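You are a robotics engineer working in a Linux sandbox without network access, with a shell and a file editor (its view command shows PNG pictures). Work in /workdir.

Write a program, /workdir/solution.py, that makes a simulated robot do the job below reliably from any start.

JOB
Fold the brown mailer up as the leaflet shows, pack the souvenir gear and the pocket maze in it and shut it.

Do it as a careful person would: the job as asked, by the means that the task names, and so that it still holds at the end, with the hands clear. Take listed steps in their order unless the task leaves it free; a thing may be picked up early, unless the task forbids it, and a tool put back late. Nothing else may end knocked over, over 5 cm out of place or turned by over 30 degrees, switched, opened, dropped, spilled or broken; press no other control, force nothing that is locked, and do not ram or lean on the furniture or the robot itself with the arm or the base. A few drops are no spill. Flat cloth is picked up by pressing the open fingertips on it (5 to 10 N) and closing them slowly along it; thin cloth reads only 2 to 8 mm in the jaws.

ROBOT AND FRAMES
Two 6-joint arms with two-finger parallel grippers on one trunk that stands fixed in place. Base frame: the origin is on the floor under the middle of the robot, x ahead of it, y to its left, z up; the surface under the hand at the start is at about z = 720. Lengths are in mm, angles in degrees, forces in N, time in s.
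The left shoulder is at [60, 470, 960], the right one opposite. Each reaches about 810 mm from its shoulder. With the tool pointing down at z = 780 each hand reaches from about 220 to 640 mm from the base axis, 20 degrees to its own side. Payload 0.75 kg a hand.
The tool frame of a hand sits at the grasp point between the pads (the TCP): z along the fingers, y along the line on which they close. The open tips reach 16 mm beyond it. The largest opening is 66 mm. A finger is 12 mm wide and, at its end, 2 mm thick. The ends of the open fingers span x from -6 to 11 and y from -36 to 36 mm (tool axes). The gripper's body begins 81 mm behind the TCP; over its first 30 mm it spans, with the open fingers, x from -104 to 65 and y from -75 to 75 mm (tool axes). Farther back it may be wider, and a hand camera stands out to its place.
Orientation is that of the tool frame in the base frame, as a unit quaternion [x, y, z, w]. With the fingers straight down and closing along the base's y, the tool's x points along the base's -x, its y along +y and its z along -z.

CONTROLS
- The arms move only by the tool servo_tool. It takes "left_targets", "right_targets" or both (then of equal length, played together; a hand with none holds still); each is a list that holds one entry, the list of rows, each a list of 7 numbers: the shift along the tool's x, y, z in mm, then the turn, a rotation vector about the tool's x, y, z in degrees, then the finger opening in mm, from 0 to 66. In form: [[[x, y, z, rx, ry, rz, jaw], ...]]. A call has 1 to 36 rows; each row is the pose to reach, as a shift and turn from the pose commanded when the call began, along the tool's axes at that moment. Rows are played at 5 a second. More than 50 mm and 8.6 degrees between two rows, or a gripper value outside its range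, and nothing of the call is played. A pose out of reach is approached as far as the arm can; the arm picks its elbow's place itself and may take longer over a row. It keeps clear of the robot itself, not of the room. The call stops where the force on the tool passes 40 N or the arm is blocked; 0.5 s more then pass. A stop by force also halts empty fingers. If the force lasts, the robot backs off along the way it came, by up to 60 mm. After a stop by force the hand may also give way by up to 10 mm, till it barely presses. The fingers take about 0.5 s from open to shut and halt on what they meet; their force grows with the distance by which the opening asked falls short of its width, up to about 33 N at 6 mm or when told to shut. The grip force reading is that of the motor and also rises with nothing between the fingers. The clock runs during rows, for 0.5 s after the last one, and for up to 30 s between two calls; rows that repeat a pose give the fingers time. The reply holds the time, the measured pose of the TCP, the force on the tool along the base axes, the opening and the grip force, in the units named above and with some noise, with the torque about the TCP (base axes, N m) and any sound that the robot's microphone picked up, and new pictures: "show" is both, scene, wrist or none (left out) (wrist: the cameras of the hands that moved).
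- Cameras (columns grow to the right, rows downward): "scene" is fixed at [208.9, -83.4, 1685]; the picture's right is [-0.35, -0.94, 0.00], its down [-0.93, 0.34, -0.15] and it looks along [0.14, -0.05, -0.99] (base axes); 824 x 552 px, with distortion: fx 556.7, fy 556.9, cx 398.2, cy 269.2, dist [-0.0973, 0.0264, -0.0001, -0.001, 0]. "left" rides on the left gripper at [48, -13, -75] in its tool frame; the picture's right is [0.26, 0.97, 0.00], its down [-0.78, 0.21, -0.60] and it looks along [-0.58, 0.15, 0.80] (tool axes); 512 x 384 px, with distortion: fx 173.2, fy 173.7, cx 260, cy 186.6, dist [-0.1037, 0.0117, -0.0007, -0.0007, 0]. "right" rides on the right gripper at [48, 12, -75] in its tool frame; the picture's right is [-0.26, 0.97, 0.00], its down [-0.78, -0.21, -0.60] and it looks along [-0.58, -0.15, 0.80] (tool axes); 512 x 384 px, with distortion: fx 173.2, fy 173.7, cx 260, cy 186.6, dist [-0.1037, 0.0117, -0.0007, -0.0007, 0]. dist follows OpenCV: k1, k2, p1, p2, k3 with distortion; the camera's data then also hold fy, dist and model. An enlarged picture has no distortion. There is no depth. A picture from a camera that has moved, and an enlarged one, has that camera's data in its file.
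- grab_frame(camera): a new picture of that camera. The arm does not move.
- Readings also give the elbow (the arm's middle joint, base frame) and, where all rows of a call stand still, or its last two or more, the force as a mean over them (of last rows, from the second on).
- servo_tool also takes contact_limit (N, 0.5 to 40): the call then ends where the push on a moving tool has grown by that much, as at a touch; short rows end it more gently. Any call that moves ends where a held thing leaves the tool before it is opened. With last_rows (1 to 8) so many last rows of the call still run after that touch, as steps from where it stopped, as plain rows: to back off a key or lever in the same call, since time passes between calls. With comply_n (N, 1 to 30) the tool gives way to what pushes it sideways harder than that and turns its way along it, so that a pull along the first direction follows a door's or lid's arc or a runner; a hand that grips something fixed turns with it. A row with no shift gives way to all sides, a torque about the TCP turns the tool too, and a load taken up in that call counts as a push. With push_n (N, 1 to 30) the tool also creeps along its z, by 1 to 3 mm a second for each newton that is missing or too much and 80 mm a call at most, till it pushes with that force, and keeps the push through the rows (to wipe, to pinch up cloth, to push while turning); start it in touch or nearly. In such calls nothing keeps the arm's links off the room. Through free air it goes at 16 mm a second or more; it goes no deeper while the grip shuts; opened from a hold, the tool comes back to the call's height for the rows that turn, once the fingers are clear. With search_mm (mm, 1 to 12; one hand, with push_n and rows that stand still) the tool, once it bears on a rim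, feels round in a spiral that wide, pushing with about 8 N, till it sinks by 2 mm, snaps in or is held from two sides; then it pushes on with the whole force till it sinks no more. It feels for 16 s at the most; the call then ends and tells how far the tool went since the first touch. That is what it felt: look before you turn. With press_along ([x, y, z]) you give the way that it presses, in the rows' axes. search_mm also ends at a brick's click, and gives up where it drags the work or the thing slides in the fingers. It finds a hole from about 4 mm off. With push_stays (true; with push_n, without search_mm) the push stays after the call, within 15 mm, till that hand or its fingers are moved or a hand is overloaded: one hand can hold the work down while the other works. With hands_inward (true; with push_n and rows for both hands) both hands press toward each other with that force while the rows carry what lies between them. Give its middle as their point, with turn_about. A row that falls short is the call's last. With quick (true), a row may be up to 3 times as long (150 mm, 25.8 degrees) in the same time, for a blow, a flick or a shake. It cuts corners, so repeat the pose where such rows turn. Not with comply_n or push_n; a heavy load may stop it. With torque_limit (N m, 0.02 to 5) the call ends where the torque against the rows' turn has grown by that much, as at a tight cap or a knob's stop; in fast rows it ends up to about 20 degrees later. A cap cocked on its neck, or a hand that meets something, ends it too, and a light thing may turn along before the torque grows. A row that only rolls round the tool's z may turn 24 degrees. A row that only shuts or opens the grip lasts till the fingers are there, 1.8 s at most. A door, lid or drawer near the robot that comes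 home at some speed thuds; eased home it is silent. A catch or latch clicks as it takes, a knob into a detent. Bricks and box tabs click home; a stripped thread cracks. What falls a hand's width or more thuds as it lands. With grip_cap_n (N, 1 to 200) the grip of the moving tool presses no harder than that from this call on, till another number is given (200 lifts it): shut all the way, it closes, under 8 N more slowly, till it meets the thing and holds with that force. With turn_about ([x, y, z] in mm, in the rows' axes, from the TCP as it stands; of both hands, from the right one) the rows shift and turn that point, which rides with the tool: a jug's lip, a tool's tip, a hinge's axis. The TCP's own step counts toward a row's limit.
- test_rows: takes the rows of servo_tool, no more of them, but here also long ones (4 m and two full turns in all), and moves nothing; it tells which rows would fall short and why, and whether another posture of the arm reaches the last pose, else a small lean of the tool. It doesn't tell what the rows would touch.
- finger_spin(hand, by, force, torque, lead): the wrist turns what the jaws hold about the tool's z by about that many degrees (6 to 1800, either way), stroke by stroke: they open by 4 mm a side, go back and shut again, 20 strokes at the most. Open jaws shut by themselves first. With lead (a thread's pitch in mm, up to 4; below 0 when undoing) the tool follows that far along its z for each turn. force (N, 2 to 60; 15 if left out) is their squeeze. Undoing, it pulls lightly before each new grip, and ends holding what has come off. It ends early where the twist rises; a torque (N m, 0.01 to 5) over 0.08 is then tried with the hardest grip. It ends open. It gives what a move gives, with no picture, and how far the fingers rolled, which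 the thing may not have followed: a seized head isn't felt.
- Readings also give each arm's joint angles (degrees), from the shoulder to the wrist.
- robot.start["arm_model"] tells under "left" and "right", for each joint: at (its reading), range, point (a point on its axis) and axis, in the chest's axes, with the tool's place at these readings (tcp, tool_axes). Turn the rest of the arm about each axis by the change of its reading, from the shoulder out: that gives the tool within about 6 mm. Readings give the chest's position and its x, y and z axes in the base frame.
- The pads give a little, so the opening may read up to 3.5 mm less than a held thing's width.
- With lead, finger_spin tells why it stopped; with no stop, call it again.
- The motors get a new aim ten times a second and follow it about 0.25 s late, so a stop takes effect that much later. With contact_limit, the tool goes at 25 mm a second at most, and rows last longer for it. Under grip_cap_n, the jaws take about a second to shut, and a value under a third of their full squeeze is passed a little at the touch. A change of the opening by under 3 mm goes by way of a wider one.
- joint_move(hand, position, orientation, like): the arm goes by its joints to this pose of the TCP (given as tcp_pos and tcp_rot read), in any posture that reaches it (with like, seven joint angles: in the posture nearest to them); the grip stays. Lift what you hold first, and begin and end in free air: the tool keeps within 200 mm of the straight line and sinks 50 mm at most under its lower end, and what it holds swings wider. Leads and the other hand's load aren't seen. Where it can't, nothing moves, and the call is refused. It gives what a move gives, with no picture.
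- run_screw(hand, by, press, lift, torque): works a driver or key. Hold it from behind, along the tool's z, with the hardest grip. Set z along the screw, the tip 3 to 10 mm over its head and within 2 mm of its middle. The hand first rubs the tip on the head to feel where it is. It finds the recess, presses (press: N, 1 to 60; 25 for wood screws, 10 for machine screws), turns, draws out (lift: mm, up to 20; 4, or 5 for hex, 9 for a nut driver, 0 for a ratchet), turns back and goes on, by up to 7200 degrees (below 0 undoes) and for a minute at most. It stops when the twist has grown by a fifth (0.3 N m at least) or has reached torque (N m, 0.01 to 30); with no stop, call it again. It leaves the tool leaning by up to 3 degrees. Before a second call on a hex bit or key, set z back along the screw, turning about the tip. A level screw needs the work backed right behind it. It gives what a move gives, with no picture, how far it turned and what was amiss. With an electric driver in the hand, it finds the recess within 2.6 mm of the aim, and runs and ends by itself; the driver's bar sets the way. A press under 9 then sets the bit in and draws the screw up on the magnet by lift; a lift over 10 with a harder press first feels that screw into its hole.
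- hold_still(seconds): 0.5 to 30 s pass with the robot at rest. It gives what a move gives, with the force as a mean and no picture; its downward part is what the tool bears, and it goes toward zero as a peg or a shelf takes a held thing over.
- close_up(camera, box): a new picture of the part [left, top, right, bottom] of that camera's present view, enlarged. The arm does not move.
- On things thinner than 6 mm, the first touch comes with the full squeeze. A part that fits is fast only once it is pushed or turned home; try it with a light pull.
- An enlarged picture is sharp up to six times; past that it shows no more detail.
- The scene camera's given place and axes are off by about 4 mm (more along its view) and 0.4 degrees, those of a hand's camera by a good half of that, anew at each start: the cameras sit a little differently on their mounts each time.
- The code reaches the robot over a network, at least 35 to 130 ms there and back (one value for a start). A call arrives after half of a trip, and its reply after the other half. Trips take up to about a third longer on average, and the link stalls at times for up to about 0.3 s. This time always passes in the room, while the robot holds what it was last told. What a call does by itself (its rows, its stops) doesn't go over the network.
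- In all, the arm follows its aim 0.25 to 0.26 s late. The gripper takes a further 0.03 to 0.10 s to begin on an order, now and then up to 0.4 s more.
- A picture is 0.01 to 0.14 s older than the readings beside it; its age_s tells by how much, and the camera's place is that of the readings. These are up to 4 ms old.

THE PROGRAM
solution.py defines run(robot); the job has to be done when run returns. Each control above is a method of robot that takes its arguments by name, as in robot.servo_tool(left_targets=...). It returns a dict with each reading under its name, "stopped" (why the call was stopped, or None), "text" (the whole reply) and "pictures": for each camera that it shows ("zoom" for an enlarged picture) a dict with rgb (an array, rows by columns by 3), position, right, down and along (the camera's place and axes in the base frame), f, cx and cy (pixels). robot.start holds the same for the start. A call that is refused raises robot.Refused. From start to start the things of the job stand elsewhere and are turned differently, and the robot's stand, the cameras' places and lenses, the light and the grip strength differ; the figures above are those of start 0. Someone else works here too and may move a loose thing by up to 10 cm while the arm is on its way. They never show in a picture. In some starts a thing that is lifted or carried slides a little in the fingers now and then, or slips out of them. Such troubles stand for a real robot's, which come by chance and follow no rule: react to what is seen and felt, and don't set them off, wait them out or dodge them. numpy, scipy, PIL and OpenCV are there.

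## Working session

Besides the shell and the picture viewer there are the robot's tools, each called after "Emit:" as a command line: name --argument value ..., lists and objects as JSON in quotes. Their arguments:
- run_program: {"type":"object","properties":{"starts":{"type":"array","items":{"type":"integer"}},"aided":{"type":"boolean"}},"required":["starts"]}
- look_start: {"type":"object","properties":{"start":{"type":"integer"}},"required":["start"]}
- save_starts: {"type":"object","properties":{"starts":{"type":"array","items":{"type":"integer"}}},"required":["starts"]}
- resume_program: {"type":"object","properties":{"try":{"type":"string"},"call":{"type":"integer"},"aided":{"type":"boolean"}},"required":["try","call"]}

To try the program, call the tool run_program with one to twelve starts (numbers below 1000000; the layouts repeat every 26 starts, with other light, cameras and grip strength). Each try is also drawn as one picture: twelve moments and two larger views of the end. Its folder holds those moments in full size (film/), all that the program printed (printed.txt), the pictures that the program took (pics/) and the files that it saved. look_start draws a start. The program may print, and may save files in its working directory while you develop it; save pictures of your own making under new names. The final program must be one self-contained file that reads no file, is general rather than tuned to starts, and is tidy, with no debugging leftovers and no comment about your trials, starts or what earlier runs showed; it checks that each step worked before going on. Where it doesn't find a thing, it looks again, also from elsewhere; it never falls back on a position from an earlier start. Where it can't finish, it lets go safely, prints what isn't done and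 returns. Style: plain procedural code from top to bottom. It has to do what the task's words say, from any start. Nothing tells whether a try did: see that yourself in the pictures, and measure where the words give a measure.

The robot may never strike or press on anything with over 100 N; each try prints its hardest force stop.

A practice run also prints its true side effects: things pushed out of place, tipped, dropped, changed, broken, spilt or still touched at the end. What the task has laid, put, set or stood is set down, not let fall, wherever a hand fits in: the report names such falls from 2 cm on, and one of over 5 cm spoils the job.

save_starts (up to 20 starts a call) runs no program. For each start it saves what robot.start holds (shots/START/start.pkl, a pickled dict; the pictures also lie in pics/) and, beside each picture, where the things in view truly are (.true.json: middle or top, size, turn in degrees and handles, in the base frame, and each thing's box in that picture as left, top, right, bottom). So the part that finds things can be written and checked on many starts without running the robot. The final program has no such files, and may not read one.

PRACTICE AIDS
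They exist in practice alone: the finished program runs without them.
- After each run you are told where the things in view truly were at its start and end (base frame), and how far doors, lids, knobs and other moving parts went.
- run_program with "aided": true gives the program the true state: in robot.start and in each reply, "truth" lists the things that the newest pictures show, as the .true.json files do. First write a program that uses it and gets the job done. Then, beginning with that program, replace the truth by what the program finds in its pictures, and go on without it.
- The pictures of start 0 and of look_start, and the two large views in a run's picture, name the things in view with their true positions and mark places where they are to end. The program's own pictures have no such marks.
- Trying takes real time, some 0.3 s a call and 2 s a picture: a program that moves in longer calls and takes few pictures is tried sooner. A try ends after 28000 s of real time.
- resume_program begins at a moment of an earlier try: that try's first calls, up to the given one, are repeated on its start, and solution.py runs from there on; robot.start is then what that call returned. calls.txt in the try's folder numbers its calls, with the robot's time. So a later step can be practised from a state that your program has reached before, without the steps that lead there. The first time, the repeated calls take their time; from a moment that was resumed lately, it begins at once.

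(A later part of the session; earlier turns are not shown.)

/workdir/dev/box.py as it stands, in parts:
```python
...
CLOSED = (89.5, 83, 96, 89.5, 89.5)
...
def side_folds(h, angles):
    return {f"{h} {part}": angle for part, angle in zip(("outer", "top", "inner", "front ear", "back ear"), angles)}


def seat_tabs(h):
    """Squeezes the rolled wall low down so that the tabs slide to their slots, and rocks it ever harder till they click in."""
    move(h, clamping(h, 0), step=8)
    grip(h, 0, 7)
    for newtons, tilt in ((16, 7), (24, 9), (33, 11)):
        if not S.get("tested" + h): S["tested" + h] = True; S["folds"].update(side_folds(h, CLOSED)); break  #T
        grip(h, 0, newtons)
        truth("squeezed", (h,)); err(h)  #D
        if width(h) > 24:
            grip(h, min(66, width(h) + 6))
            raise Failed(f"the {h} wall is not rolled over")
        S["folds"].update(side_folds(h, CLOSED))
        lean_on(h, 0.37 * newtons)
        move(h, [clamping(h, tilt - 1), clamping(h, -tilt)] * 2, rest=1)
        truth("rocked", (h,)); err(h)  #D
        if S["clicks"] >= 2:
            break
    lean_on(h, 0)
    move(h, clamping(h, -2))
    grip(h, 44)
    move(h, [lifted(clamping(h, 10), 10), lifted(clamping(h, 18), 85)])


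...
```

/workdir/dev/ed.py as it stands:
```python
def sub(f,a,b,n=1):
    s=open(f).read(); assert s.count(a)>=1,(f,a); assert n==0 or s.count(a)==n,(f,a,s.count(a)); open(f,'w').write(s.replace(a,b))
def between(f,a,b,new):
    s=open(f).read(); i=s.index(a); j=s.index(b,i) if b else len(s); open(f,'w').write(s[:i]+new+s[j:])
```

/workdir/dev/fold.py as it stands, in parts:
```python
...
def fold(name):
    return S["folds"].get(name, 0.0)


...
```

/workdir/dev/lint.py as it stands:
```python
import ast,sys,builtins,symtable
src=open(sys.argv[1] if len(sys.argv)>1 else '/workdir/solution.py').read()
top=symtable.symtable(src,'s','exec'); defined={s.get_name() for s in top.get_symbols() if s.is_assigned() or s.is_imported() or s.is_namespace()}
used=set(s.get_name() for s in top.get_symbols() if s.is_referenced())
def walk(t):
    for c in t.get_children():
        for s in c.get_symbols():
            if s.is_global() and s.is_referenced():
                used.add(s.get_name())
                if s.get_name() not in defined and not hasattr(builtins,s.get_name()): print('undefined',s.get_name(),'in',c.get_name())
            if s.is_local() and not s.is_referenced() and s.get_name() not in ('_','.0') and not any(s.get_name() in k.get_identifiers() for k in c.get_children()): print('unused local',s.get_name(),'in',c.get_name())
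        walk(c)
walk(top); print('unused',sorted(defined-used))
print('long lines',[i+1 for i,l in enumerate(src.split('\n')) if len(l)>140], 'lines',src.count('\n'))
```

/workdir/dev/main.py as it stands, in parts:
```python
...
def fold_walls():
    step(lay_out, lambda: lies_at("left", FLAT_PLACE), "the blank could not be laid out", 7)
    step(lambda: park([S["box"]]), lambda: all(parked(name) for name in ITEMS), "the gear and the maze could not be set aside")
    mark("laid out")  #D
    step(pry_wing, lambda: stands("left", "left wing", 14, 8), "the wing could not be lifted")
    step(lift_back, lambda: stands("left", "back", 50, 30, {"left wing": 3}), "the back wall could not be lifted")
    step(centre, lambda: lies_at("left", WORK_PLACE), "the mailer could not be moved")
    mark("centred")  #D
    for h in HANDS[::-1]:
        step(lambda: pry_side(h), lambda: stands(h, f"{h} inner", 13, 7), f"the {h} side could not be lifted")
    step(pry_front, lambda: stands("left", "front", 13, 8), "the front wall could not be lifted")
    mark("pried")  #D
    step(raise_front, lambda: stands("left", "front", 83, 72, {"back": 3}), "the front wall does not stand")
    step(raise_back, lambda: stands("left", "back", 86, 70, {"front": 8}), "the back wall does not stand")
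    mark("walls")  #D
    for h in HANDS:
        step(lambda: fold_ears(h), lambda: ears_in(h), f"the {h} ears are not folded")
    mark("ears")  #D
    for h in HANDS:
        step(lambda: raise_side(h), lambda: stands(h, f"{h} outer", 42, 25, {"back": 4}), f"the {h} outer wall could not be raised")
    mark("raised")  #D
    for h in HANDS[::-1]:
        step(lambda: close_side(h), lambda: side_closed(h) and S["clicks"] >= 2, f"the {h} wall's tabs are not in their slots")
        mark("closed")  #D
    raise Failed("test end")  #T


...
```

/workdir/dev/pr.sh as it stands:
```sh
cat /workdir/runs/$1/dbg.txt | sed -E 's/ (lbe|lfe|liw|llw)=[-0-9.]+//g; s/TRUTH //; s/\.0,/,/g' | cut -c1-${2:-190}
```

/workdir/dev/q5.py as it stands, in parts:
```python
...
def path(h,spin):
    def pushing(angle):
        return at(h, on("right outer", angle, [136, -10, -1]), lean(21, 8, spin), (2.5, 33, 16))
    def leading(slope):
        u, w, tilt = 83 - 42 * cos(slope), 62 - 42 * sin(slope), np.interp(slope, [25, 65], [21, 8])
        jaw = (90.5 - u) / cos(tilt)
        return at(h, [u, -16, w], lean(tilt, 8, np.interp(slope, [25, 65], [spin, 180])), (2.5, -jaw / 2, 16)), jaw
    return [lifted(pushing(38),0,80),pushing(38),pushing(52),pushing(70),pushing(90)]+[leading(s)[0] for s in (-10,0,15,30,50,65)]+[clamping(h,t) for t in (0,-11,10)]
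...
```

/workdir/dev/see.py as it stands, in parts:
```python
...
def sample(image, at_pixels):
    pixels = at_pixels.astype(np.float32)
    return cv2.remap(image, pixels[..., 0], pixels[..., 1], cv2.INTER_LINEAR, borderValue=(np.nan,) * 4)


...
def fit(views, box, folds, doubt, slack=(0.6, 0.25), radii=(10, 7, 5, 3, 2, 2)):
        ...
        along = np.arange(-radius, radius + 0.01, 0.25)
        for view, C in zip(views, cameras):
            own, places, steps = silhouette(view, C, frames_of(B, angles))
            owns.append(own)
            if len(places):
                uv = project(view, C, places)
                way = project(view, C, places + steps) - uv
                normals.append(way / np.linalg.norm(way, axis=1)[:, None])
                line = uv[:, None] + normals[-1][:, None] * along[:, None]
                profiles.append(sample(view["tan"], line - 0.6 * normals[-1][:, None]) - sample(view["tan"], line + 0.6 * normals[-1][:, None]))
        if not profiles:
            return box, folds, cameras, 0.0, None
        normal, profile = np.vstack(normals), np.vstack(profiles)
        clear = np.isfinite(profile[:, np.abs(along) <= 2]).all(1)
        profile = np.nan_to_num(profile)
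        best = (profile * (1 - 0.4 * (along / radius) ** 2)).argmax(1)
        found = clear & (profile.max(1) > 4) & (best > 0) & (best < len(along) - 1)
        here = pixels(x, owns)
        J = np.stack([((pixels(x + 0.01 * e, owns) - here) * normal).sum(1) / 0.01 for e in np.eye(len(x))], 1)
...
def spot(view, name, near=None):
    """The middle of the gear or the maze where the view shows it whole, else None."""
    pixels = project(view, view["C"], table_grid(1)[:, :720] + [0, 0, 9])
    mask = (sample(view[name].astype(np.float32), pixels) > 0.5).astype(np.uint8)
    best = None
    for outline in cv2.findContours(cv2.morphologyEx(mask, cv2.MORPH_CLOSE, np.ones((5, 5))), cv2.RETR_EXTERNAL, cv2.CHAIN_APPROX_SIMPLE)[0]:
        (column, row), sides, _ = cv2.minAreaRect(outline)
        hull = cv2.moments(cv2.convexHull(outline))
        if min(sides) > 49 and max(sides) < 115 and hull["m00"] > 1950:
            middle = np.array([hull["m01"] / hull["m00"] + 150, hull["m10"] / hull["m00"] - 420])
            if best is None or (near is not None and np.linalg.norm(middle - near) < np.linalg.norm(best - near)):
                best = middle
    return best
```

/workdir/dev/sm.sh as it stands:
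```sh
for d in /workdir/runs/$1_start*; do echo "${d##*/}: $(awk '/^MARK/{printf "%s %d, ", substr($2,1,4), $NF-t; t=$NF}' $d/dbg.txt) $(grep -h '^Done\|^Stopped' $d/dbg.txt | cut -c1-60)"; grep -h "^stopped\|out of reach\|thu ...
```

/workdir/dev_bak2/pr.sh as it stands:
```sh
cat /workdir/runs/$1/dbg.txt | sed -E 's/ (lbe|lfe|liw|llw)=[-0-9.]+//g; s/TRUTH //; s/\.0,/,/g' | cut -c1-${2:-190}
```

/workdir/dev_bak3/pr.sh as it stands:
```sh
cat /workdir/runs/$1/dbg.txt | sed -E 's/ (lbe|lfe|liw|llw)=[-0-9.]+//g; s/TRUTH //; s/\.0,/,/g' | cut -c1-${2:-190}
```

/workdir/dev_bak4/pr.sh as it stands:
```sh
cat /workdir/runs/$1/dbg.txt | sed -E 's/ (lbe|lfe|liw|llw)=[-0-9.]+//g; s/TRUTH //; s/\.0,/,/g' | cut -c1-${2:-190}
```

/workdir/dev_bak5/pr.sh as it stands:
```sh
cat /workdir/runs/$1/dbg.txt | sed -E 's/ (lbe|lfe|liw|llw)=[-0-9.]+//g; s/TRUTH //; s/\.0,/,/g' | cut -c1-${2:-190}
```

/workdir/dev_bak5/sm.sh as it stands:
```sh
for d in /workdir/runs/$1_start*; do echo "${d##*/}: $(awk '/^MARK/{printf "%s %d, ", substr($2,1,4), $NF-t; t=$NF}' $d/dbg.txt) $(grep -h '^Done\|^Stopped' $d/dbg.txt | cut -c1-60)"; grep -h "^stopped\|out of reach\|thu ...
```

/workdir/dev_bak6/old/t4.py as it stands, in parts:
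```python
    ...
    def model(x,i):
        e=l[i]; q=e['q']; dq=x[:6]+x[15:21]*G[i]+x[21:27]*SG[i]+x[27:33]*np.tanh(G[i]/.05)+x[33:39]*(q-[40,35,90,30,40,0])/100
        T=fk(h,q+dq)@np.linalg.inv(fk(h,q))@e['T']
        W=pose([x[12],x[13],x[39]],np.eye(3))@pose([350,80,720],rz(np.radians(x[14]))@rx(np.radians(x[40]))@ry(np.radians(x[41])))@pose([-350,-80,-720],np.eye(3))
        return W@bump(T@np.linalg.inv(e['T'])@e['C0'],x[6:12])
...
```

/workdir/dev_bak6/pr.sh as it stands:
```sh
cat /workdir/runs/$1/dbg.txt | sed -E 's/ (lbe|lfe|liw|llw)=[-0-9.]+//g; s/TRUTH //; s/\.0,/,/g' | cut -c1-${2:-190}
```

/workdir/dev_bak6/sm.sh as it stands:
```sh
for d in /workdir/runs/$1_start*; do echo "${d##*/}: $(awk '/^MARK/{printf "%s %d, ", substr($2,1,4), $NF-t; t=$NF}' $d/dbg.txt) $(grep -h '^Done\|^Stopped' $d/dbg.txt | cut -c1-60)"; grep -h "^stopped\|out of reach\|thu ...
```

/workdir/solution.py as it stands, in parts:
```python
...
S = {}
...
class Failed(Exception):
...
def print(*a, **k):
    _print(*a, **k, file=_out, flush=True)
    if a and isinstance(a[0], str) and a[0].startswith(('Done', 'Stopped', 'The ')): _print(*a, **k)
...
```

```bash
cd /workdir; sh dev/sm.sh 077; for s in 15 16 20 23 25 11; do echo "== $s"; sh dev/pr.sh 077_start$s 150 | awk '/MARK raised/{f=1} f' | grep -E "^(upright|led|squeezed|rocked|pressed|swept|TEXT|stopped|MARK|The|Stopped)" | sed -E 's/\[[-0-9., ]+\] [-0-9.]+ [-0-9.None]+ //' | cut -c1-120; done
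```

```text
077_start11: laid 162, cent 107, prie 141, wall 94, ears 128, rais 104, clos 157, clos 138, end 19,  Stopped: test end. Not done: fold the mailer; pack the gear 
      stopped: 198 stopped in row 21 (left hand): the force on the tool passed its limit at 40 N (the readings are from after the stop);
      stopped: 419 stopped in row 2 (right hand): the held thing left the tool; the commanded pose is now the measured one
077_start15: laid 203, cent 106, prie 100, wall 96, ears 125, rais 103, clos 152, clos 138, end 19,  Stopped: test end. Not done: fold the mailer; pack the gear 
077_start16: laid 193, cent 102, prie 95, wall 93, ears 125, rais 157, clos 153, clos 131, end 18,  Stopped: test end. Not done: fold the mailer; pack the gear 
      stopped: 357 stopped in row 7 (right hand): the force on the tool passed its limit at 40 N (the readings are from after the stop);
      stopped: 449 stopped in row 17 (right hand): the held thing left the tool; the commanded pose is now the measured one
077_start20: laid 170, cent 102, prie 98, wall 95, ears 124, rais 102, clos 161, clos 134, end 18,  Stopped: test end. Not done: fold the mailer; pack the gear 
077_start23: laid 165, cent 107, prie 94, wall 94, ears 127, rais 101, clos 153, clos 134, end 18,  Stopped: test end. Not done: fold the mailer; pack the gear 
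      stopped: 387 stopped in row 17 (right hand): the held thing left the tool; the commanded pose is now the measured one
077_start25: laid 175, cent 133, prie 93, wall 92, ears 124, rais 100, clos 160, clos 134, end 19,  Stopped: test end. Not done: fold the mailer; pack the gear 
== 15
MARK raised call 371 t 736.6
swept bw=82.1 fw=89.2 low=43.4 rbe=89.7 rfe=89.8 riw=42.6 row=90.3 rwt=80.6
upright bw=82.0 fw=90.2 low=42.9 rbe=89.0 rfe=89.3 riw=52.6 row=87.7 rwt=53.6
led bw=82.2 fw=90.2 low=42.9 rbe=89.1 rfe=89.4 riw=82.8 row=88.5 rwt=76.0
squeezed bw=82.2 fw=90.0 low=42.9 rbe=89.8 rfe=89.8 riw=109.5 row=90.3 rwt=70.5
TEXT 432 ['heard: click, click']
rocked bw=82.5 fw=90.1 low=42.9 rbe=90.0 rfe=89.7 riw=99.9 row=90.2 rwt=80.5
pressed bw=82.6 fw=89.9 low=42.9 rbe=89.8 rfe=89.5 riw=96.9 row=89.8 rwt=82.3
MARK closed call 447 t 888.7
swept fw=90.1 low=90.3 lwt=88.0 rbe=89.4 rfe=89.5 riw=96.3 row=89.5 rwt=82.9
upright fw=90.0 low=88.0 lwt=53.7 rbe=89.4 rfe=89.5 riw=96.3 row=89.5 rwt=82.9
led fw=90.1 low=88.4 lwt=83.2 rbe=89.4 rfe=89.5 riw=96.3 row=89.5 rwt=82.9
squeezed fw=90.1 low=90.0 lwt=71.6 rbe=89.4 rfe=89.5 riw=96.3 row=89.5 rwt=82.9
TEXT 505 ['heard: click, click']
rocked bw=86.9 fw=90.1 low=90.4 lwt=80.2 rfe=89.5 riw=96.3 row=89.5 rwt=82.9
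pressed fw=90.1 low=89.6 lwt=83.5 rbe=89.4 rfe=89.5 riw=96.3 row=89.5 rwt=82.9
MARK closed call 520 t 1027.3
Stopped: test end. Not done: fold the mailer; pack the gear and the maze; shut the mailer
MARK end call 530 t 1046.8
== 16
MARK raised call 394 t 767.9
swept bw=81.7 fw=89.9 low=41.9 rbe=89.5 rfe=89.6 riw=53.7 row=90.0 rwt=76.0
upright bw=81.6 fw=90.5 low=41.3 rbe=89.1 rfe=89.4 riw=47.8 row=88.1 rwt=50.9
stopped: 449 stopped in row 17 (right hand): the held thing left the tool; the commanded pose is now the measured one
led bw=81.9 fw=90.3 low=41.3 rbe=89.5 rfe=89.5 riw=85.3 row=90.0 rwt=73.1
squeezed bw=82.1 fw=90.0 low=41.3 rbe=89.5 rfe=89.5 riw=108.5 row=90.0 rwt=71.6
rocked bw=82.4 fw=89.1 low=41.3 rbe=89.9 rfe=89.8 riw=102.7 row=90.4 rwt=77.6
squeezed bw=82.5 fw=89.1 low=41.3 rbe=90.0 rfe=89.9 riw=102.8 row=90.4 rwt=77.5
TEXT 461 ['heard: click, click']
rocked bw=82.7 fw=89.0 low=41.3 rbe=90.0 rfe=89.9 riw=100.2 row=90.5 rwt=80.2
pressed bw=82.7 fw=89.7 low=41.3 rbe=91.0 rfe=90.0 riw=97.8 row=90.4 rwt=81.5
MARK closed call 476 t 920.9
swept fw=90.6 low=88.9 lwt=88.1 rbe=89.4 rfe=89.5 riw=97.8 row=89.6 rwt=81.5
upright fw=90.8 low=87.8 lwt=52.4 rbe=89.4 rfe=89.5 riw=97.8 row=89.6 rwt=81.5
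led fw=90.8 low=88.3 lwt=84.8 rbe=89.4 rfe=89.5 riw=97.8 row=89.6 rwt=81.5
squeezed fw=90.8 low=90.0 lwt=72.9 rbe=89.4 rfe=89.5 riw=97.8 row=89.6 rwt=81.5
TEXT 534 ['heard: click, click']
rocked bw=85.1 fw=90.8 low=90.4 lwt=80.1 rfe=89.5 riw=97.8 row=89.6 rwt=81.5
pressed fw=90.8 low=90.1 lwt=82.1 rbe=89.4 rfe=89.5 riw=97.8 row=89.6 rwt=81.5
MARK closed call 549 t 1052.7
Stopped: test end. Not done: fold the mailer; pack the gear and the maze; shut the mailer
MARK end call 559 t 1071.6
== 20
MARK raised call 348 t 693.4
swept bw=80.7 fw=89.9 low=43.3 rbe=89.5 rfe=89.5 riw=62.4 row=89.8 rwt=66.1
upright bw=81.7 fw=90.0 low=42.6 rbe=89.5 rfe=89.5 riw=59.7 row=89.9 rwt=44.3
led bw=81.5 fw=89.6 low=42.6 rbe=89.2 rfe=89.4 riw=91.3 row=88.9 rwt=66.7
squeezed bw=81.6 fw=89.1 low=42.6 rbe=89.5 rfe=89.5 riw=110.8 row=90.0 rwt=69.3
rocked bw=81.8 fw=88.7 low=42.6 rbe=89.9 rfe=89.8 riw=108.5 row=90.4 rwt=71.6
squeezed bw=81.8 fw=88.7 low=42.6 rbe=90.0 rfe=89.9 riw=108.6 row=90.4 rwt=71.5
rocked bw=82.0 fw=88.2 low=42.6 rbe=90.0 rfe=90.0 riw=106.0 row=90.5 rwt=74.2
squeezed bw=82.1 fw=88.1 low=42.6 rbe=90.1 rfe=90.0 riw=105.8 row=90.5 rwt=74.4
rocked bw=82.4 fw=87.3 low=42.6 rbe=90.0 rfe=90.0 riw=102.8 row=90.5 rwt=77.6
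TEXT 427 ['heard: click, click']
pressed bw=82.5 fw=89.7 low=42.6 rbe=90.0 rfe=90.0 riw=99.5 row=90.4 rwt=79.8
MARK closed call 432 t 854.5
swept fw=90.8 low=90.3 lwt=88.1 rbe=89.4 rfe=89.5 riw=99.6 row=89.6 rwt=79.5
upright fw=90.6 low=86.4 lwt=53.2 rbe=89.4 rfe=89.5 riw=99.7 row=89.6 rwt=79.4
led fw=90.6 low=88.3 lwt=77.3 rbe=89.4 rfe=89.5 riw=99.7 row=89.6 rwt=79.4
squeezed fw=90.6 low=90.0 lwt=71.7 rbe=89.4 rfe=89.5 riw=99.8 row=89.6 rwt=79.4
TEXT 490 ['heard: click, click']
rocked bw=87.3 fw=90.6 low=90.4 lwt=79.7 rfe=89.5 riw=99.8 row=89.6 rwt=79.4
pressed fw=90.6 low=89.9 lwt=82.9 rbe=89.4 rfe=89.5 riw=99.8 row=89.6 rwt=79.4
MARK closed call 505 t 988.7
Stopped: test end. Not done: fold the mailer; pack the gear and the maze; shut the mailer
MARK end call 515 t 1007.6
== 23
MARK raised call 332 t 690.2
swept bw=81.5 fw=90.3 low=42.7 rbe=89.8 rfe=89.8 riw=44.8 row=90.3 rwt=75.0
upright bw=81.8 fw=90.3 low=42.2 rbe=89.4 rfe=89.4 riw=42.6 row=89.4 rwt=52.6
stopped: 387 stopped in row 17 (right hand): the held thing left the tool; the commanded pose is now the measured one
led bw=82.6 fw=90.2 low=42.2 rbe=89.2 rfe=89.4 riw=71.1 row=88.5 rwt=83.4
squeezed bw=82.9 fw=90.2 low=42.2 rbe=89.3 rfe=89.4 riw=84.5 row=89.0 rwt=82.6
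TEXT 395 ['heard: click, click']
rocked bw=82.8 fw=89.9 low=42.2 rbe=90.0 rfe=89.9 riw=100.5 row=90.4 rwt=79.9
pressed bw=82.8 fw=89.9 low=42.2 rbe=89.4 rfe=89.5 riw=96.5 row=89.6 rwt=82.7
MARK closed call 410 t 844.0
swept fw=90.6 low=90.0 lwt=87.3 rbe=89.4 rfe=89.5 riw=96.0 row=89.5 rwt=83.2
upright fw=90.8 low=88.1 lwt=53.3 rbe=89.4 rfe=89.5 riw=96.0 row=89.5 rwt=83.2
led fw=90.8 low=88.4 lwt=86.0 rbe=89.4 rfe=89.5 riw=96.0 row=89.5 rwt=83.2
squeezed bw=85.3 fw=90.8 low=88.9 lwt=84.2 rbe=89.4 rfe=89.5 riw=96.0 row=89.5 rwt=83.2
TEXT 468 ['heard: click, click']
rocked bw=85.3 fw=90.8 low=90.4 lwt=79.7 rbe=89.4 rfe=89.5 riw=96.0 row=89.5 rwt=83.2
pressed fw=90.8 low=89.5 lwt=82.5 rbe=89.4 rfe=89.5 riw=96.0 row=89.5 rwt=83.2
MARK closed call 483 t 978.3
Stopped: test end. Not done: fold the mailer; pack the gear and the maze; shut the mailer
MARK end call 493 t 997.0
== 25
MARK raised call 353 t 720.0
swept bw=81.0 fw=90.3 low=43.8 rbe=89.8 rfe=89.8 riw=50.4 row=90.3 rwt=69.5
upright bw=80.7 fw=90.3 low=43.3 rbe=89.2 rfe=89.4 riw=52.6 row=89.0 rwt=48.6
led bw=81.0 fw=90.3 low=43.3 rbe=89.5 rfe=89.5 riw=88.0 row=90.0 rwt=66.5
squeezed bw=81.6 fw=90.2 low=43.3 rbe=89.5 rfe=89.5 riw=110.3 row=90.0 rwt=69.8
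rocked bw=81.9 fw=90.1 low=43.3 rbe=89.9 rfe=89.8 riw=107.3 row=90.4 rwt=72.9
squeezed bw=81.9 fw=90.0 low=43.3 rbe=89.9 rfe=89.9 riw=107.2 row=90.4 rwt=73.0
rocked bw=82.4 fw=89.2 low=43.3 rbe=90.0 rfe=89.9 riw=102.4 row=90.4 rwt=78.0
squeezed bw=82.4 fw=89.1 low=43.3 rbe=90.0 rfe=90.0 riw=102.2 row=90.4 rwt=78.1
TEXT 422 ['heard: click, click']
rocked bw=82.7 fw=88.3 low=43.3 rbe=90.0 rfe=90.0 riw=100.8 row=90.5 rwt=79.6
pressed bw=82.7 fw=89.1 low=43.3 rbe=89.4 rfe=89.5 riw=97.6 row=89.6 rwt=82.8
MARK closed call 437 t 880.0
swept fw=90.4 low=90.3 lwt=88.1 rbe=89.4 rfe=89.5 riw=97.5 row=89.6 rwt=81.7
upright fw=91.3 low=87.6 lwt=53.7 rbe=89.4 rfe=89.5 riw=97.6 row=89.6 rwt=81.6
led fw=91.3 low=88.5 lwt=81.8 rbe=89.4 rfe=89.5 riw=97.6 row=89.6 rwt=81.6
squeezed fw=91.3 low=90.3 lwt=71.2 rbe=89.4 rfe=89.5 riw=97.6 row=89.6 rwt=81.6
TEXT 495 ['heard: click, click']
rocked bw=86.4 fw=91.3 low=90.4 lwt=79.8 rfe=89.5 riw=97.6 row=89.6 rwt=81.6
pressed fw=91.0 low=89.8 lwt=83.6 rbe=89.4 rfe=89.5 riw=97.6 row=89.6 rwt=81.6
MARK closed call 510 t 1014.9
Stopped: test end. Not done: fold the mailer; pack the gear and the maze; shut the mailer
MARK end call 520 t 1034.2
== 11
MARK raised call 361 t 740.1
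swept fw=90.0 low=44.4 rbe=89.6 rfe=89.6 riw=49.9 row=90.1 rwt=77.8
upright bw=82.4 fw=90.6 low=43.9 rbe=89.7 rfe=89.6 riw=44.0 row=90.1 rwt=52.2
led bw=82.6 fw=90.5 low=43.9 rbe=89.6 rfe=89.6 riw=74.3 row=90.1 rwt=79.2
stopped: 419 stopped in row 2 (right hand): the held thing left the tool; the commanded pose is now the measured one
squeezed bw=82.8 fw=90.5 low=43.9 rbe=89.5 rfe=89.5 riw=95.3 row=89.9 rwt=75.0
TEXT 425 ['heard: click, click']
rocked bw=82.8 fw=89.0 low=43.9 rbe=90.0 rfe=90.0 riw=100.8 row=90.4 rwt=79.6
pressed fw=89.1 low=43.9 rbe=89.8 rfe=89.5 riw=97.0 row=90.0 rwt=82.2
MARK closed call 440 t 897.9
swept fw=90.4 low=90.2 lwt=88.0 rbe=89.4 rfe=89.5 riw=96.8 row=89.6 rwt=82.5
upright fw=91.1 low=87.8 lwt=53.5 rbe=89.4 rfe=89.5 riw=96.7 row=89.6 rwt=82.5
led fw=91.1 low=88.4 lwt=84.0 rbe=89.4 rfe=89.5 riw=96.7 row=89.6 rwt=82.5
squeezed fw=91.1 low=90.1 lwt=71.6 rbe=89.4 rfe=89.5 riw=96.7 row=89.6 rwt=82.5
TEXT 498 ['heard: click, click']
rocked bw=86.7 fw=91.0 low=90.4 lwt=80.2 rfe=89.5 riw=96.7 row=89.6 rwt=82.5
pressed fw=90.8 low=90.4 lwt=83.2 rbe=89.4 rfe=89.5 riw=96.7 row=89.6 rwt=82.5
MARK closed call 513 t 1036.5
Stopped: test end. Not done: fold the mailer; pack the gear and the maze; shut the mailer
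MARK end call 523 t 1056.3
```

```bash
cd /workdir; sh dev/pr.sh 077_start16 200 | grep -B12 -A14 "^stopped: 357"; sed -n 350,358p runs/077_start16/calls.txt | cut -c1-200; echo; sh dev/pr.sh 077_start11 200 | grep -B8 -A14 "^stopped: 198"; sed -n 190,199p runs/077_start11/calls.txt | cut -c1-200
```

```text
pinched j2.0 g29.8 F[-2.7  2.1  7.9] [372, 35, 721.0] -91.0 0 bw=73.9 fw=77.3 rbe=81.0 rfe=83.2 riw=14.6
  fit left 0.91 [374.5  39.8] -91.1 moved [-0.3 -1.3] b=74.1 li=14.9
survey [372, 36, 721.0] -91.0 0 bw=73.9 fw=90.8 rbe=81.0 rfe=83.2 riw=14.6
top j65.7 g0.0 F[-5.7 -6.   3.3] [373, 36, 721.0] -91.0 0 bw=73.9 fw=90.4 low=84.4 lwt=8.9 rbe=81.0 rfe=83.2 riw=14.6
 l tip [-55.7   2.  131.4] err [-2.7  2.   1.2] rot [ 0.5  0.1 -0.3] F [-5.7 -6.   3.3] w 65.7 0.0
  fit left 0.78 0.89 [375.7  41.1] -91.1 moved [-1.3  1.2] lo=47.2 b=74.1
survey [373, 37, 721.0] -91.0 0 bw=73.9 fw=90.6 low=45.3 rbe=81.0 rfe=83.2 riw=14.6
  fit left 0.87 [375.3  42.8] -91.3 moved [-1.7 -0.5] f=82.4 b=74.7
survey [372, 38, 721.0] -91.0 0 bw=74.3 fw=83.9 low=44.9 rbe=81.0 rfe=83.2 riw=14.6
pinched j2.1 g30.3 F[-1.5 -1.   6.8] [372, 38, 722.0] -92.0 0 bw=74.2 fw=82.5 low=44.9 rbe=81.0 rfe=83.2
  fit right 0.97 [373.4  41.5] -91.2 moved [ 1.3 -1.9] b=74.1 ri=15.3
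survey [372, 38, 721.0] -92.0 0 bw=74.2 fw=90.1 low=43.5 rbe=81.0 rfe=83.2
stopped: 357 stopped in row 7 (right hand): the force on the tool passed its limit at 40 N (the readings are from after the stop); the commanded pose is now the measured one
other hand l tip [-49.9 -49.8  37.3] err [-0.6  0.7 -1.9] rot [-0.2  0.3 -0.2] F [-1.5 -2.1 10.7] w 2.1 29.9
The step broke off: stopped in row 7 (right hand): the force on the tool passed its limit at 40 N (the readings are from after the stop); the commanded pose is now the measured one
  fit right 0.93 0.95 [372.7  42.8] -91.8 moved [-1.2 -0.8] ro=0.7 b=74.4
survey [372, 38, 721.0] -92.0 0 bw=74.4 fw=83.9 low=43.4 rbe=81.0 rfe=83.2 riw=14.6
  fit left 0.86 [375.4  43. ] -92.0 moved [-0.3  2.7] f=82.3 b=74.9
survey [372, 38, 721.0] -92.0 0 bw=74.4 fw=83.9 low=43.4 rfe=83.2 riw=14.6
pinched j2.5 g30.4 F[-0.5 -0.3  3.9] [374, 38, 721.0] -92.0 0 bw=74.4 fw=82.0 low=43.4 rbe=81.0 rfe=83.1
  fit right 0.97 [375.7  41.5] -91.8 moved [1.5 0.4] b=74.2 ri=14.2
survey [374, 38, 722.0] -92.0 0 bw=74.4 fw=90.5 low=43.1 rbe=81.0 rfe=83.1
top j65.9 g0.1 F[ 7.1 -5.1  3.5] [375, 37, 722.0] -92.0 0 bw=74.4 fw=90.4 low=43.1 rbe=89.1 rfe=83.1 riw=24.7 row=88.8 rwt=7.5
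 r tip [ 52.9  -0.6 128.8] err [-0.  -0.6 -1.4] rot [-0.2 -0.  -0.2] F [ 7.1 -5.1  3.5] w 65.9 0.1
  fit right 0.94 0.72 [376.7  40.3] -91.6 moved [1.2 1. ] ro=49.5 b=74.2
survey [376, 36, 722.0] -92.0 0 bw=74.4 fw=90.4 low=43.1 rbe=81.1 rfe=86.4 riw=15.6 row=47.9
 None None None 
350 675.4 s servo_tool
351 676.6 s servo_tool
352 681.0 s servo_tool
353 681.1 s grab_frame
354 686.5 s servo_tool
355 687.9 s servo_tool
356 688.6 s servo_tool
357 690.7 s servo_tool
358 691.5 s joint_move

survey [369, 33, 722.0] -91.0 0 bw=40.7 riw=14.6
  fit left 0.86 [368.5  35.3] -90.7 moved [-2.1 -0.3] 
shut j61.8 g5.8 F[-2.7 -2.  24.3] [369, 33, 722.0] -91.0 0 bw=40.7 riw=14.6
rolled j59.1 g11.7 F[-5.7 -6.2 25.4] [369, 33, 722.0] -91.0 0 bw=40.6 lwt=3.6 riw=14.6
  fit left 0.93 0.93 [367.3  36.3] -90.9 moved [-0.9 -1.2] li=14.9
survey [369, 32, 722.0] -91.0 0 bw=40.6 riw=14.6
  fit left 0.98 [366.8  35.4] -91.0 moved [ 0.8 -0.5] 
shut j61.7 g3.9 F[-0.3 -0.6 21.6] [370, 31, 722.0] -91.0 0 bw=40.6
stopped: 198 stopped in row 21 (left hand): the force on the tool passed its limit at 40 N (the readings are from after the stop); the commanded pose is now the measured one
other hand r tip [333.3 -45.4 181.1] err [ 1.2 -2.  -3.4] rot [-0.5 -0.3 -0.1] F [-0.5  0.7  1.5] w 66.0 0.1
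The step broke off: stopped in row 21 (left hand): the force on the tool passed its limit at 40 N (the readings are from after the stop); the commanded pose is now the measured one
  fit left 0.97 0.97 [377.3  34.3] -89.1 moved [ 1.  10.5] f=3.4
survey [378, 30, 721.0] -89.0 0 bw=40.1 fw=4.9 riw=14.5
  fit left 0.98 [376.1  33.2] -89.2 moved [ 1.  -1.2] 
shut j60.7 g5.3 F[-4.9 -4.2 26.4] [378, 30, 722.0] -89.0 0 bw=40.1 fw=5.0
rolled j55.2 g12.9 F[-7.5 -9.  26.8] [379, 30, 721.0] -89.0 0 bw=40.1 fw=40.2
  fit left 0.96 0.96 [382.   34.3] -88.5 moved [-1.   5.9] f=12.4
survey [382, 30, 721.0] -89.0 0 bw=40.0 fw=14.3 riw=14.4
 None None None 
MARK pried call 228 t 411.4
press r tip [66.1 26.   2.5] err [0.1 1.  0.1] rot [-0.   0.3 -0.2] F [ 1.5 -2.2 23.9] w 0.1 16.9
  fit left 0.97 [380.6  33.6] -88.6 moved [ 0.6 -1.4] f=13.6
touch j66.0 g0.0 F[-7.9 -5.9  2.2] [382, 31, 721.0] -89.0 0 bw=40.0 fw=14.3 riw=14.4
190 347.3 s grab_frame
191 349.1 s servo_tool
192 349.9 s servo_tool
193 351.4 s servo_tool
194 352.2 s servo_tool
195 353.6 s servo_tool
196 354.5 s servo_tool
197 356.0 s servo_tool
198 360.8 s servo_tool
199 362.2 s joint_move
```

```bash
cd /workdir/dev; cat > fin.sh <<'EOF'
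cd /workdir/dev; cat head.py core.py model.py see.py cal.py act.py fold.py box.py main.py | grep -v '#T$' | grep -v '#D$' > ../solution.py
EOF
cat > head.py <<'EOF'
"""Folds the brown mailer, packs the souvenir gear and the pocket maze in it and shuts it.

The arms are first calibrated on the flat blank with the hand cameras. Every fold is then made from a model of the
blank that is fitted to a fresh picture, and is checked in another picture before the next one begins.
"""
EOF
sh fin.sh; python lint.py | grep -v "unused local"; awk 'length>140{print FILENAME": "FNR": "length}' ../solution.py; grep -n "print(" ../solution.py; grep -n "#" ../solution.py | grep -v "^[0-9]*:# ----"; wc -l ../solution.py; python -m pyflakes ../solution.py 2>/dev/null; awk 'length>140{print FILENAME":"FNR": "$0}' core.py model.py see.py cal.py act.py fold.py box.py main.py | grep -v '#[DT]$'
```

```text
unused ['distance_map', 'edge_samples', 'run']
long lines [605, 664] lines 1794
../solution.py: 605: 144
../solution.py: 664: 141
835:            print(f"The {h} hand is not back at rest: {trouble}")
843:        print(f"The step broke off: {trouble}")
1791:        print("Done.")
1793:        print(f"Stopped: {failure}. Not done:", "; ".join(what for what, _ in steps))
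363:# Its frame: origin under the middle of the floor, u to the right, v toward the lid, w up.
376:# name: parent, the way it points when flat, where its crease lies along that way, outline
522:        # Overexposed: the card's colour is lost where it is clipped, but it is still lighter than the table.
1794 ../solution.py
see.py:143:                 profiles.append(sample(view["tan"], line - 0.6 * normals[-1][:, None]) - sample(view["tan"], line + 0.6 * normals[-1][:, None]))
see.py:203:     for outline in cv2.findContours(cv2.morphologyEx(mask, cv2.MORPH_CLOSE, np.ones((5, 5))), cv2.RETR_EXTERNAL, cv2.CHAIN_APPROX_SIMPLE)[0]:
```

```bash
cd /workdir/dev; python - <<'EOF'
from ed import *
sub('see.py','''                line = uv[:, None] + normals[-1][:, None] * along[:, None]
                profiles.append(sample(view["tan"], line - 0.6 * normals[-1][:, None]) - sample(view["tan"], line + 0.6 * normals[-1][:, None]))
''','''                outward = normals[-1][:, None]
                line = uv[:, None] + outward * along[:, None]
                profiles.append(sample(view["tan"], line - 0.6 * outward) - sample(view["tan"], line + 0.6 * outward))
''')
sub('see.py','''    best = None
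    for outline in cv2.findContours(cv2.morphologyEx(mask, cv2.MORPH_CLOSE, np.ones((5, 5))), cv2.RETR_EXTERNAL, cv2.CHAIN_APPROX_SIMPLE)[0]:
        (column, row), sides, _ = cv2.minAreaRect(outline)
''','''    mask = cv2.morphologyEx(mask, cv2.MORPH_CLOSE, np.ones((5, 5)))
    best = None
    for outline in cv2.findContours(mask, cv2.RETR_EXTERNAL, cv2.CHAIN_APPROX_SIMPLE)[0]:
        sides = cv2.minAreaRect(outline)[1]
''')
sub('box.py','''        if not S.get("tested" + h): S["tested" + h] = True; S["folds"].update(side_folds(h, CLOSED)); break  #T
''','')
sub('main.py','''    raise Failed("test end")  #T
''','')
EOF
sh fin.sh; python lint.py | grep -v "unused local"; python -c "
import sys; sys.path.insert(0,'/workdir'); import solution; print('ok')"; rm -rf ../__pycache__; cp ../solution.py ../dev_bak6/final_v1.py
```

```text
unused ['distance_map', 'edge_samples', 'run']
long lines [] lines 1796
ok
```

Emit:
run_program --starts '[100,101,102,103,104,105,106,107,108,109,110,111]'

```text
start 100: the program ran to its end; ended at 1309 s after 616 calls; force stops 0; side effects: none; picture: runs/078_start100/film.png
truly, at the start (base frame, mm): brown mailer middle [360.0, 27.0, 721.0], turned -127.0 degrees; souvenir gear middle [337.0, -220.0, 728.0], turned -133.0 degrees; brown mailer inside top [363.0, 25.0, 723.0], turned -127.0 degrees; pocket maze middle [448.0, -142.0, 731.0], turned -96.0 degrees; brown mailer right lid wing middle [431.0, -150.0, 721.0], turned to -0.0 degrees (shut 90.0, open 0.0); brown mailer front wall middle [295.0, 76.0, 722.0], turned to -0.0 degrees (shut 90.0, open 0.0); brown mailer right back ear middle [360.0, -108.0, 721.0], turned to 0.0 degrees (shut 90.0, open 0.0); brown mailer left front ear middle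 [360.0, 162.0, 722.0], turned to -0.0 degrees (shut 90.0, open 0.0); brown mailer left outer wall middle [431.0, 121.0, 721.0], turned to -0.0 degrees (shut 90.0, open 0.0); brown mailer right inner wall middle [250.0, -120.0, 722.0], turned to -0.0 degrees (shut 90.0, open 0.0); brown mailer left wall top middle [450.0, 148.0, 722.0], turned to -0.0 degrees (shut 90.0, open 0.0); brown mailer right wall top middle [269.0, -94.0, 721.0], turned to -0.0 degrees (shut 90.0, open 0.0); brown mailer back wall middle [426.0, -22.0, 721.0], turned to -0.0 degrees (shut 90.0, open 0.0); brown mailer right outer wall middle [289.0, -68.0, 721.0], turned to 0.0 degrees (shut 90.0, open 0.0); brown mailer left back ear middle [489.0, 65.0, 721.0], turned to 0.0 degrees (shut 90.0, open 0.0); brown mailer right front ear middle [231.0, -11.0, 721.0], turned to -0.0 degrees (shut 90.0, open 0.0)
truly, at the end (base frame, mm): brown mailer left wall top middle [335.0, 125.0, 781.0], turned to 82.7 degrees (shut 90.0, open 0.0); brown mailer left outer wall middle [334.0, 128.0, 751.0], turned to 89.6 degrees (shut 90.0, open 0.0); brown mailer left inner wall middle [335.0, 121.0, 752.0], turned to 96.5 degrees (shut 90.0, open 0.0); brown mailer left lid wing middle [336.0, 116.0, 757.0], turned to 92.3 degrees (shut 90.0, open 0.0); purple plug middle [400.0, 468.0, 728.0], turned -90.0 degrees; brown mailer right wall top middle [346.0, -45.0, 781.0], turned to 78.7 degrees (shut 90.0, open 0.0); brown mailer lid middle [341.0, 40.0, 778.0], turned to 91.3 degrees (shut 90.0, open 0.0); brown mailer right outer wall middle [346.0, -49.0, 751.0], turned to 89.6 degrees (shut 90.0, open 0.0); brown mailer right inner wall middle [346.0, -42.0, 753.0], turned to 100.5 degrees (shut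 90.0, open 0.0); brown mailer tuck flap middle [291.0, 36.0, 750.0], turned to 88.3 degrees (shut 90.0, open 0.0); brown mailer front wall middle [287.0, 36.0, 751.0], turned to 89.0 degrees (shut 90.0, open 0.0); brown mailer back wall middle [392.0, 43.0, 751.0], turned to 91.3 degrees (shut 90.0, open 0.0)
truly, parts that move: brown mailer right lid wing turns from 90 (shut) to 0 (open) degrees: -0 at the start, -0.2 to 158.7 on the way, 93 at the end; brown mailer front wall turns from 90 (shut) to 0 (open) degrees: -0 at the start, -0 to 141.1 on the way, 89 at the end; brown mailer right back ear turns from 90 (shut) to 0 (open) degrees: 0 at the start, -17.8 to 136.5 on the way, 89.5 at the end; brown mailer left front ear turns from 90 (shut) to 0 (open) degrees: -0 at the start, -13.1 to 135.9 on the way, 89.5 at the end; brown mailer left outer wall turns from 90 (shut) to 0 (open) degrees: -0 at the start, -0.2 to 90.5 on the way, 89.6 at the end; brown mailer right inner wall turns from 90 (shut) to 0 (open) degrees: -0 at the start, -0.1 to 110.3 on the way, 100.5 at the end; brown mailer left wall top turns from 90 (shut) to 0 (open) degrees: -0 at the start, -0 to 92.4 on the way, 82.7 at the end; brown mailer right wall top turns from 90 (shut) to 0 (open) degrees: -0 at the start, -0 to 81.4 on the way, 78.7 at the end
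Done.

start 101: the program ran to its end; ended at 1250 s after 573 calls; force stops 0; side effects: none; picture: runs/078_start101/film.png
truly, at the start (base frame, mm): brown mailer middle [297.0, -27.0, 721.0], turned -95.0 degrees; souvenir gear middle [378.0, -250.0, 728.0], turned -75.0 degrees; brown mailer inside top [301.0, -27.0, 723.0], turned -95.0 degrees; pocket maze middle [591.0, -198.0, 728.0], turned 14.0 degrees; brown mailer back wall middle [379.0, -34.0, 721.0], turned to -0.0 degrees (shut 90.0, open 0.0); brown mailer left back ear middle [387.0, 73.0, 721.0], turned to 0.0 degrees (shut 90.0, open 0.0); brown mailer left outer wall middle [308.0, 91.0, 721.0], turned to -0.0 degrees (shut 90.0, open 0.0); brown mailer left wall top middle [311.0, 123.0, 721.0], turned to 0.0 degrees (shut 90.0, open 0.0); brown mailer left lid wing middle [468.0, 56.0, 721.0], turned to 0.0 degrees (shut 90.0, open 0.0); brown mailer lid middle [459.0, -42.0, 721.0], turned to -0.0 degrees (shut 90.0, open 0.0); brown mailer left inner wall middle [314.0, 156.0, 721.0], turned to 0.0 degrees (shut 90.0, open 0.0); brown mailer front wall middle [216.0, -19.0, 721.0], turned to 0.0 degrees (shut 90.0, open 0.0); brown mailer left front ear middle [227.0, 88.0, 721.0], turned to -0.0 degrees (shut 90.0, open 0.0); brown mailer right lid wing middle [450.0, -140.0, 721.0], turned to 0.0 degrees (shut 90.0, open 0.0); brown mailer right back ear middle [367.0, -142.0, 721.0], turned to 0.0 degrees (shut 90.0, open 0.0); brown mailer right inner wall middle [280.0, -209.0, 721.0], turned to 0.0 degrees (shut 90.0, open 0.0)
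truly, at the end (base frame, mm): brown mailer left wall top middle [335.0, 123.0, 781.0], turned to 83.3 degrees (shut 90.0, open 0.0); brown mailer left outer wall middle [335.0, 126.0, 751.0], turned to 89.6 degrees (shut 90.0, open 0.0); brown mailer left inner wall middle [336.0, 119.0, 752.0], turned to 95.9 degrees (shut 90.0, open 0.0); brown mailer left lid wing middle [337.0, 113.0, 757.0], turned to 94.5 degrees (shut 90.0, open 0.0); purple plug middle [400.0, 468.0, 728.0], turned -90.0 degrees; purple lead middle [293.0, 505.0, 723.0]; brown mailer right wall top middle [351.0, -47.0, 781.0], turned to 81.8 degrees (shut 90.0, open 0.0); brown mailer lid middle [343.0, 38.0, 778.0], turned to 91.3 degrees (shut 90.0, open 0.0); brown mailer right outer wall middle [351.0, -50.0, 751.0], turned to 89.6 degrees (shut 90.0, open 0.0); brown mailer right inner wall middle [350.0, -43.0, 753.0], turned to 97.5 degrees (shut 90.0, open 0.0); purple plug middle [400.0, 542.0, 728.0], turned -90.0 degrees; brown mailer tuck flap middle [293.0, 33.0, 750.0], turned to 88.3 degrees (shut 90.0, open 0.0); brown mailer front wall middle [290.0, 33.0, 751.0], turned to 89.0 degrees (shut 90.0, open 0.0); blue plug middle [400.0, 603.0, 728.0], turned -90.0 degrees
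truly, parts that move: brown mailer back wall turns from 90 (shut) to 0 (open) degrees: -0 at the start, -0.2 to 143.5 on the way, 91.3 at the end; brown mailer left back ear turns from 90 (shut) to 0 (open) degrees: 0 at the start, -17.7 to 139 on the way, 89.5 at the end; brown mailer left outer wall turns from 90 (shut) to 0 (open) degrees: -0 at the start, -0.2 to 90.5 on the way, 89.6 at the end; brown mailer left wall top turns from 90 (shut) to 0 (open) degrees: 0 at the start, 0 to 91.7 on the way, 83.3 at the end; brown mailer left lid wing turns from 90 (shut) to 0 (open) degrees: 0 at the start, 0 to 160.9 on the way, 94.5 at the end; brown mailer lid turns from 90 (shut) to 0 (open) degrees: -0 at the start, -3.6 to 91.4 on the way, 91.3 at the end; brown mailer left inner wall turns from 90 (shut) to 0 (open) degrees: 0 at the start, -0.2 to 108.7 on the way, 95.9 at the end; brown mailer front wall turns from 90 (shut) to 0 (open) degrees: 0 at the start, 0 to 141.3 on the way, 89 at the end
Done.

start 102: the program ran to its end; ended at 1228 s after 560 calls; force stops 0; side effects: none; picture: runs/078_start102/film.png
truly, at the start (base frame, mm): brown mailer middle [385.0, 130.0, 721.0], turned -87.0 degrees; souvenir gear middle [325.0, -133.0, 728.0], turned 99.0 degrees; brown mailer inside top [389.0, 130.0, 723.0], turned -87.0 degrees; pocket maze middle [504.0, -106.0, 728.0], turned 41.0 degrees; brown mailer right inner wall middle [394.0, -53.0, 721.0], turned to 0.0 degrees (shut 90.0, open 0.0); brown mailer right wall top middle [392.0, -21.0, 721.0], turned to 0.0 degrees (shut 90.0, open 0.0); brown mailer right outer wall middle [391.0, 12.0, 721.0], turned to -0.0 degrees (shut 90.0, open 0.0); brown mailer right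 back ear middle [471.0, 26.0, 721.0], turned to 0.0 degrees (shut 90.0, open 0.0); brown mailer right front ear middle [310.0, 18.0, 721.0], turned to -0.0 degrees (shut 90.0, open 0.0); brown mailer left outer wall middle [379.0, 248.0, 721.0], turned to -0.0 degrees (shut 90.0, open 0.0); brown mailer left front ear middle [299.0, 234.0, 721.0], turned to -0.0 degrees (shut 90.0, open 0.0); brown mailer left wall top middle [377.0, 281.0, 721.0], turned to 0.0 degrees (shut 90.0, open 0.0); brown mailer left inner wall middle [376.0, 313.0, 721.0], turned to 0.0 degrees (shut 90.0, open 0.0); brown mailer front wall middle [303.0, 126.0, 721.0], turned to 0.0 degrees (shut 90.0, open 0.0); brown mailer left back ear middle [460.0, 242.0, 721.0], turned to 0.0 degrees (shut 90.0, open 0.0); brown mailer right lid wing middle [552.0, 40.0, 721.0], turned to 0.0 degrees (shut 90.0, open 0.0)
truly, at the end (base frame, mm): brown mailer left wall top middle [334.0, 129.0, 781.0], turned to 83.4 degrees (shut 90.0, open 0.0); brown mailer left outer wall middle [334.0, 132.0, 751.0], turned to 89.6 degrees (shut 90.0, open 0.0); brown mailer left inner wall middle [335.0, 125.0, 752.0], turned to 95.8 degrees (shut 90.0, open 0.0); brown mailer left lid wing middle [336.0, 119.0, 757.0], turned to 94.0 degrees (shut 90.0, open 0.0); brown mailer right wall top middle [348.0, -41.0, 781.0], turned to 83.7 degrees (shut 90.0, open 0.0); brown mailer lid middle [341.0, 44.0, 778.0], turned to 91.3 degrees (shut 90.0, open 0.0); brown mailer right outer wall middle [348.0, -44.0, 751.0], turned to 89.6 degrees (shut 90.0, open 0.0); brown mailer right inner wall middle [348.0, -37.0, 752.0], turned to 95.5 degrees (shut 90.0, open 0.0); brown mailer tuck flap middle [291.0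, 40.0, 750.0], turned to 88.2 degrees (shut 90.0, open 0.0); brown mailer front wall middle [288.0, 40.0, 751.0], turned to 89.0 degrees (shut 90.0, open 0.0); brown mailer back wall middle [393.0, 48.0, 751.0], turned to 91.3 degrees (shut 90.0, open 0.0)
truly, parts that move: brown mailer right inner wall turns from 90 (shut) to 0 (open) degrees: 0 at the start, 0 to 108.7 on the way, 95.5 at the end; brown mailer right wall top turns from 90 (shut) to 0 (open) degrees: 0 at the start, 0 to 92.2 on the way, 83.7 at the end; brown mailer right outer wall turns from 90 (shut) to 0 (open) degrees: -0 at the start, -0.2 to 90.5 on the way, 89.6 at the end; brown mailer right back ear turns from 90 (shut) to 0 (open) degrees: 0 at the start, -19.2 to 140.5 on the way, 89.5 at the end; brown mailer right front ear turns from 90 (shut) to 0 (open) degrees: -0 at the start, -16.9 to 142 on the way, 89.5 at the end; brown mailer left outer wall turns from 90 (shut) to 0 (open) degrees: -0 at the start, -0.2 to 90.5 on the way, 89.6 at the end; brown mailer left front ear turns from 90 (shut) to 0 (open) degrees: -0 at the start, -16.9 to 141.4 on the way, 89.4 at the end; brown mailer left wall top turns from 90 (shut) to 0 (open) degrees: 0 at the start, -1.1 to 94.4 on the way, 83.4 at the end
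Done.

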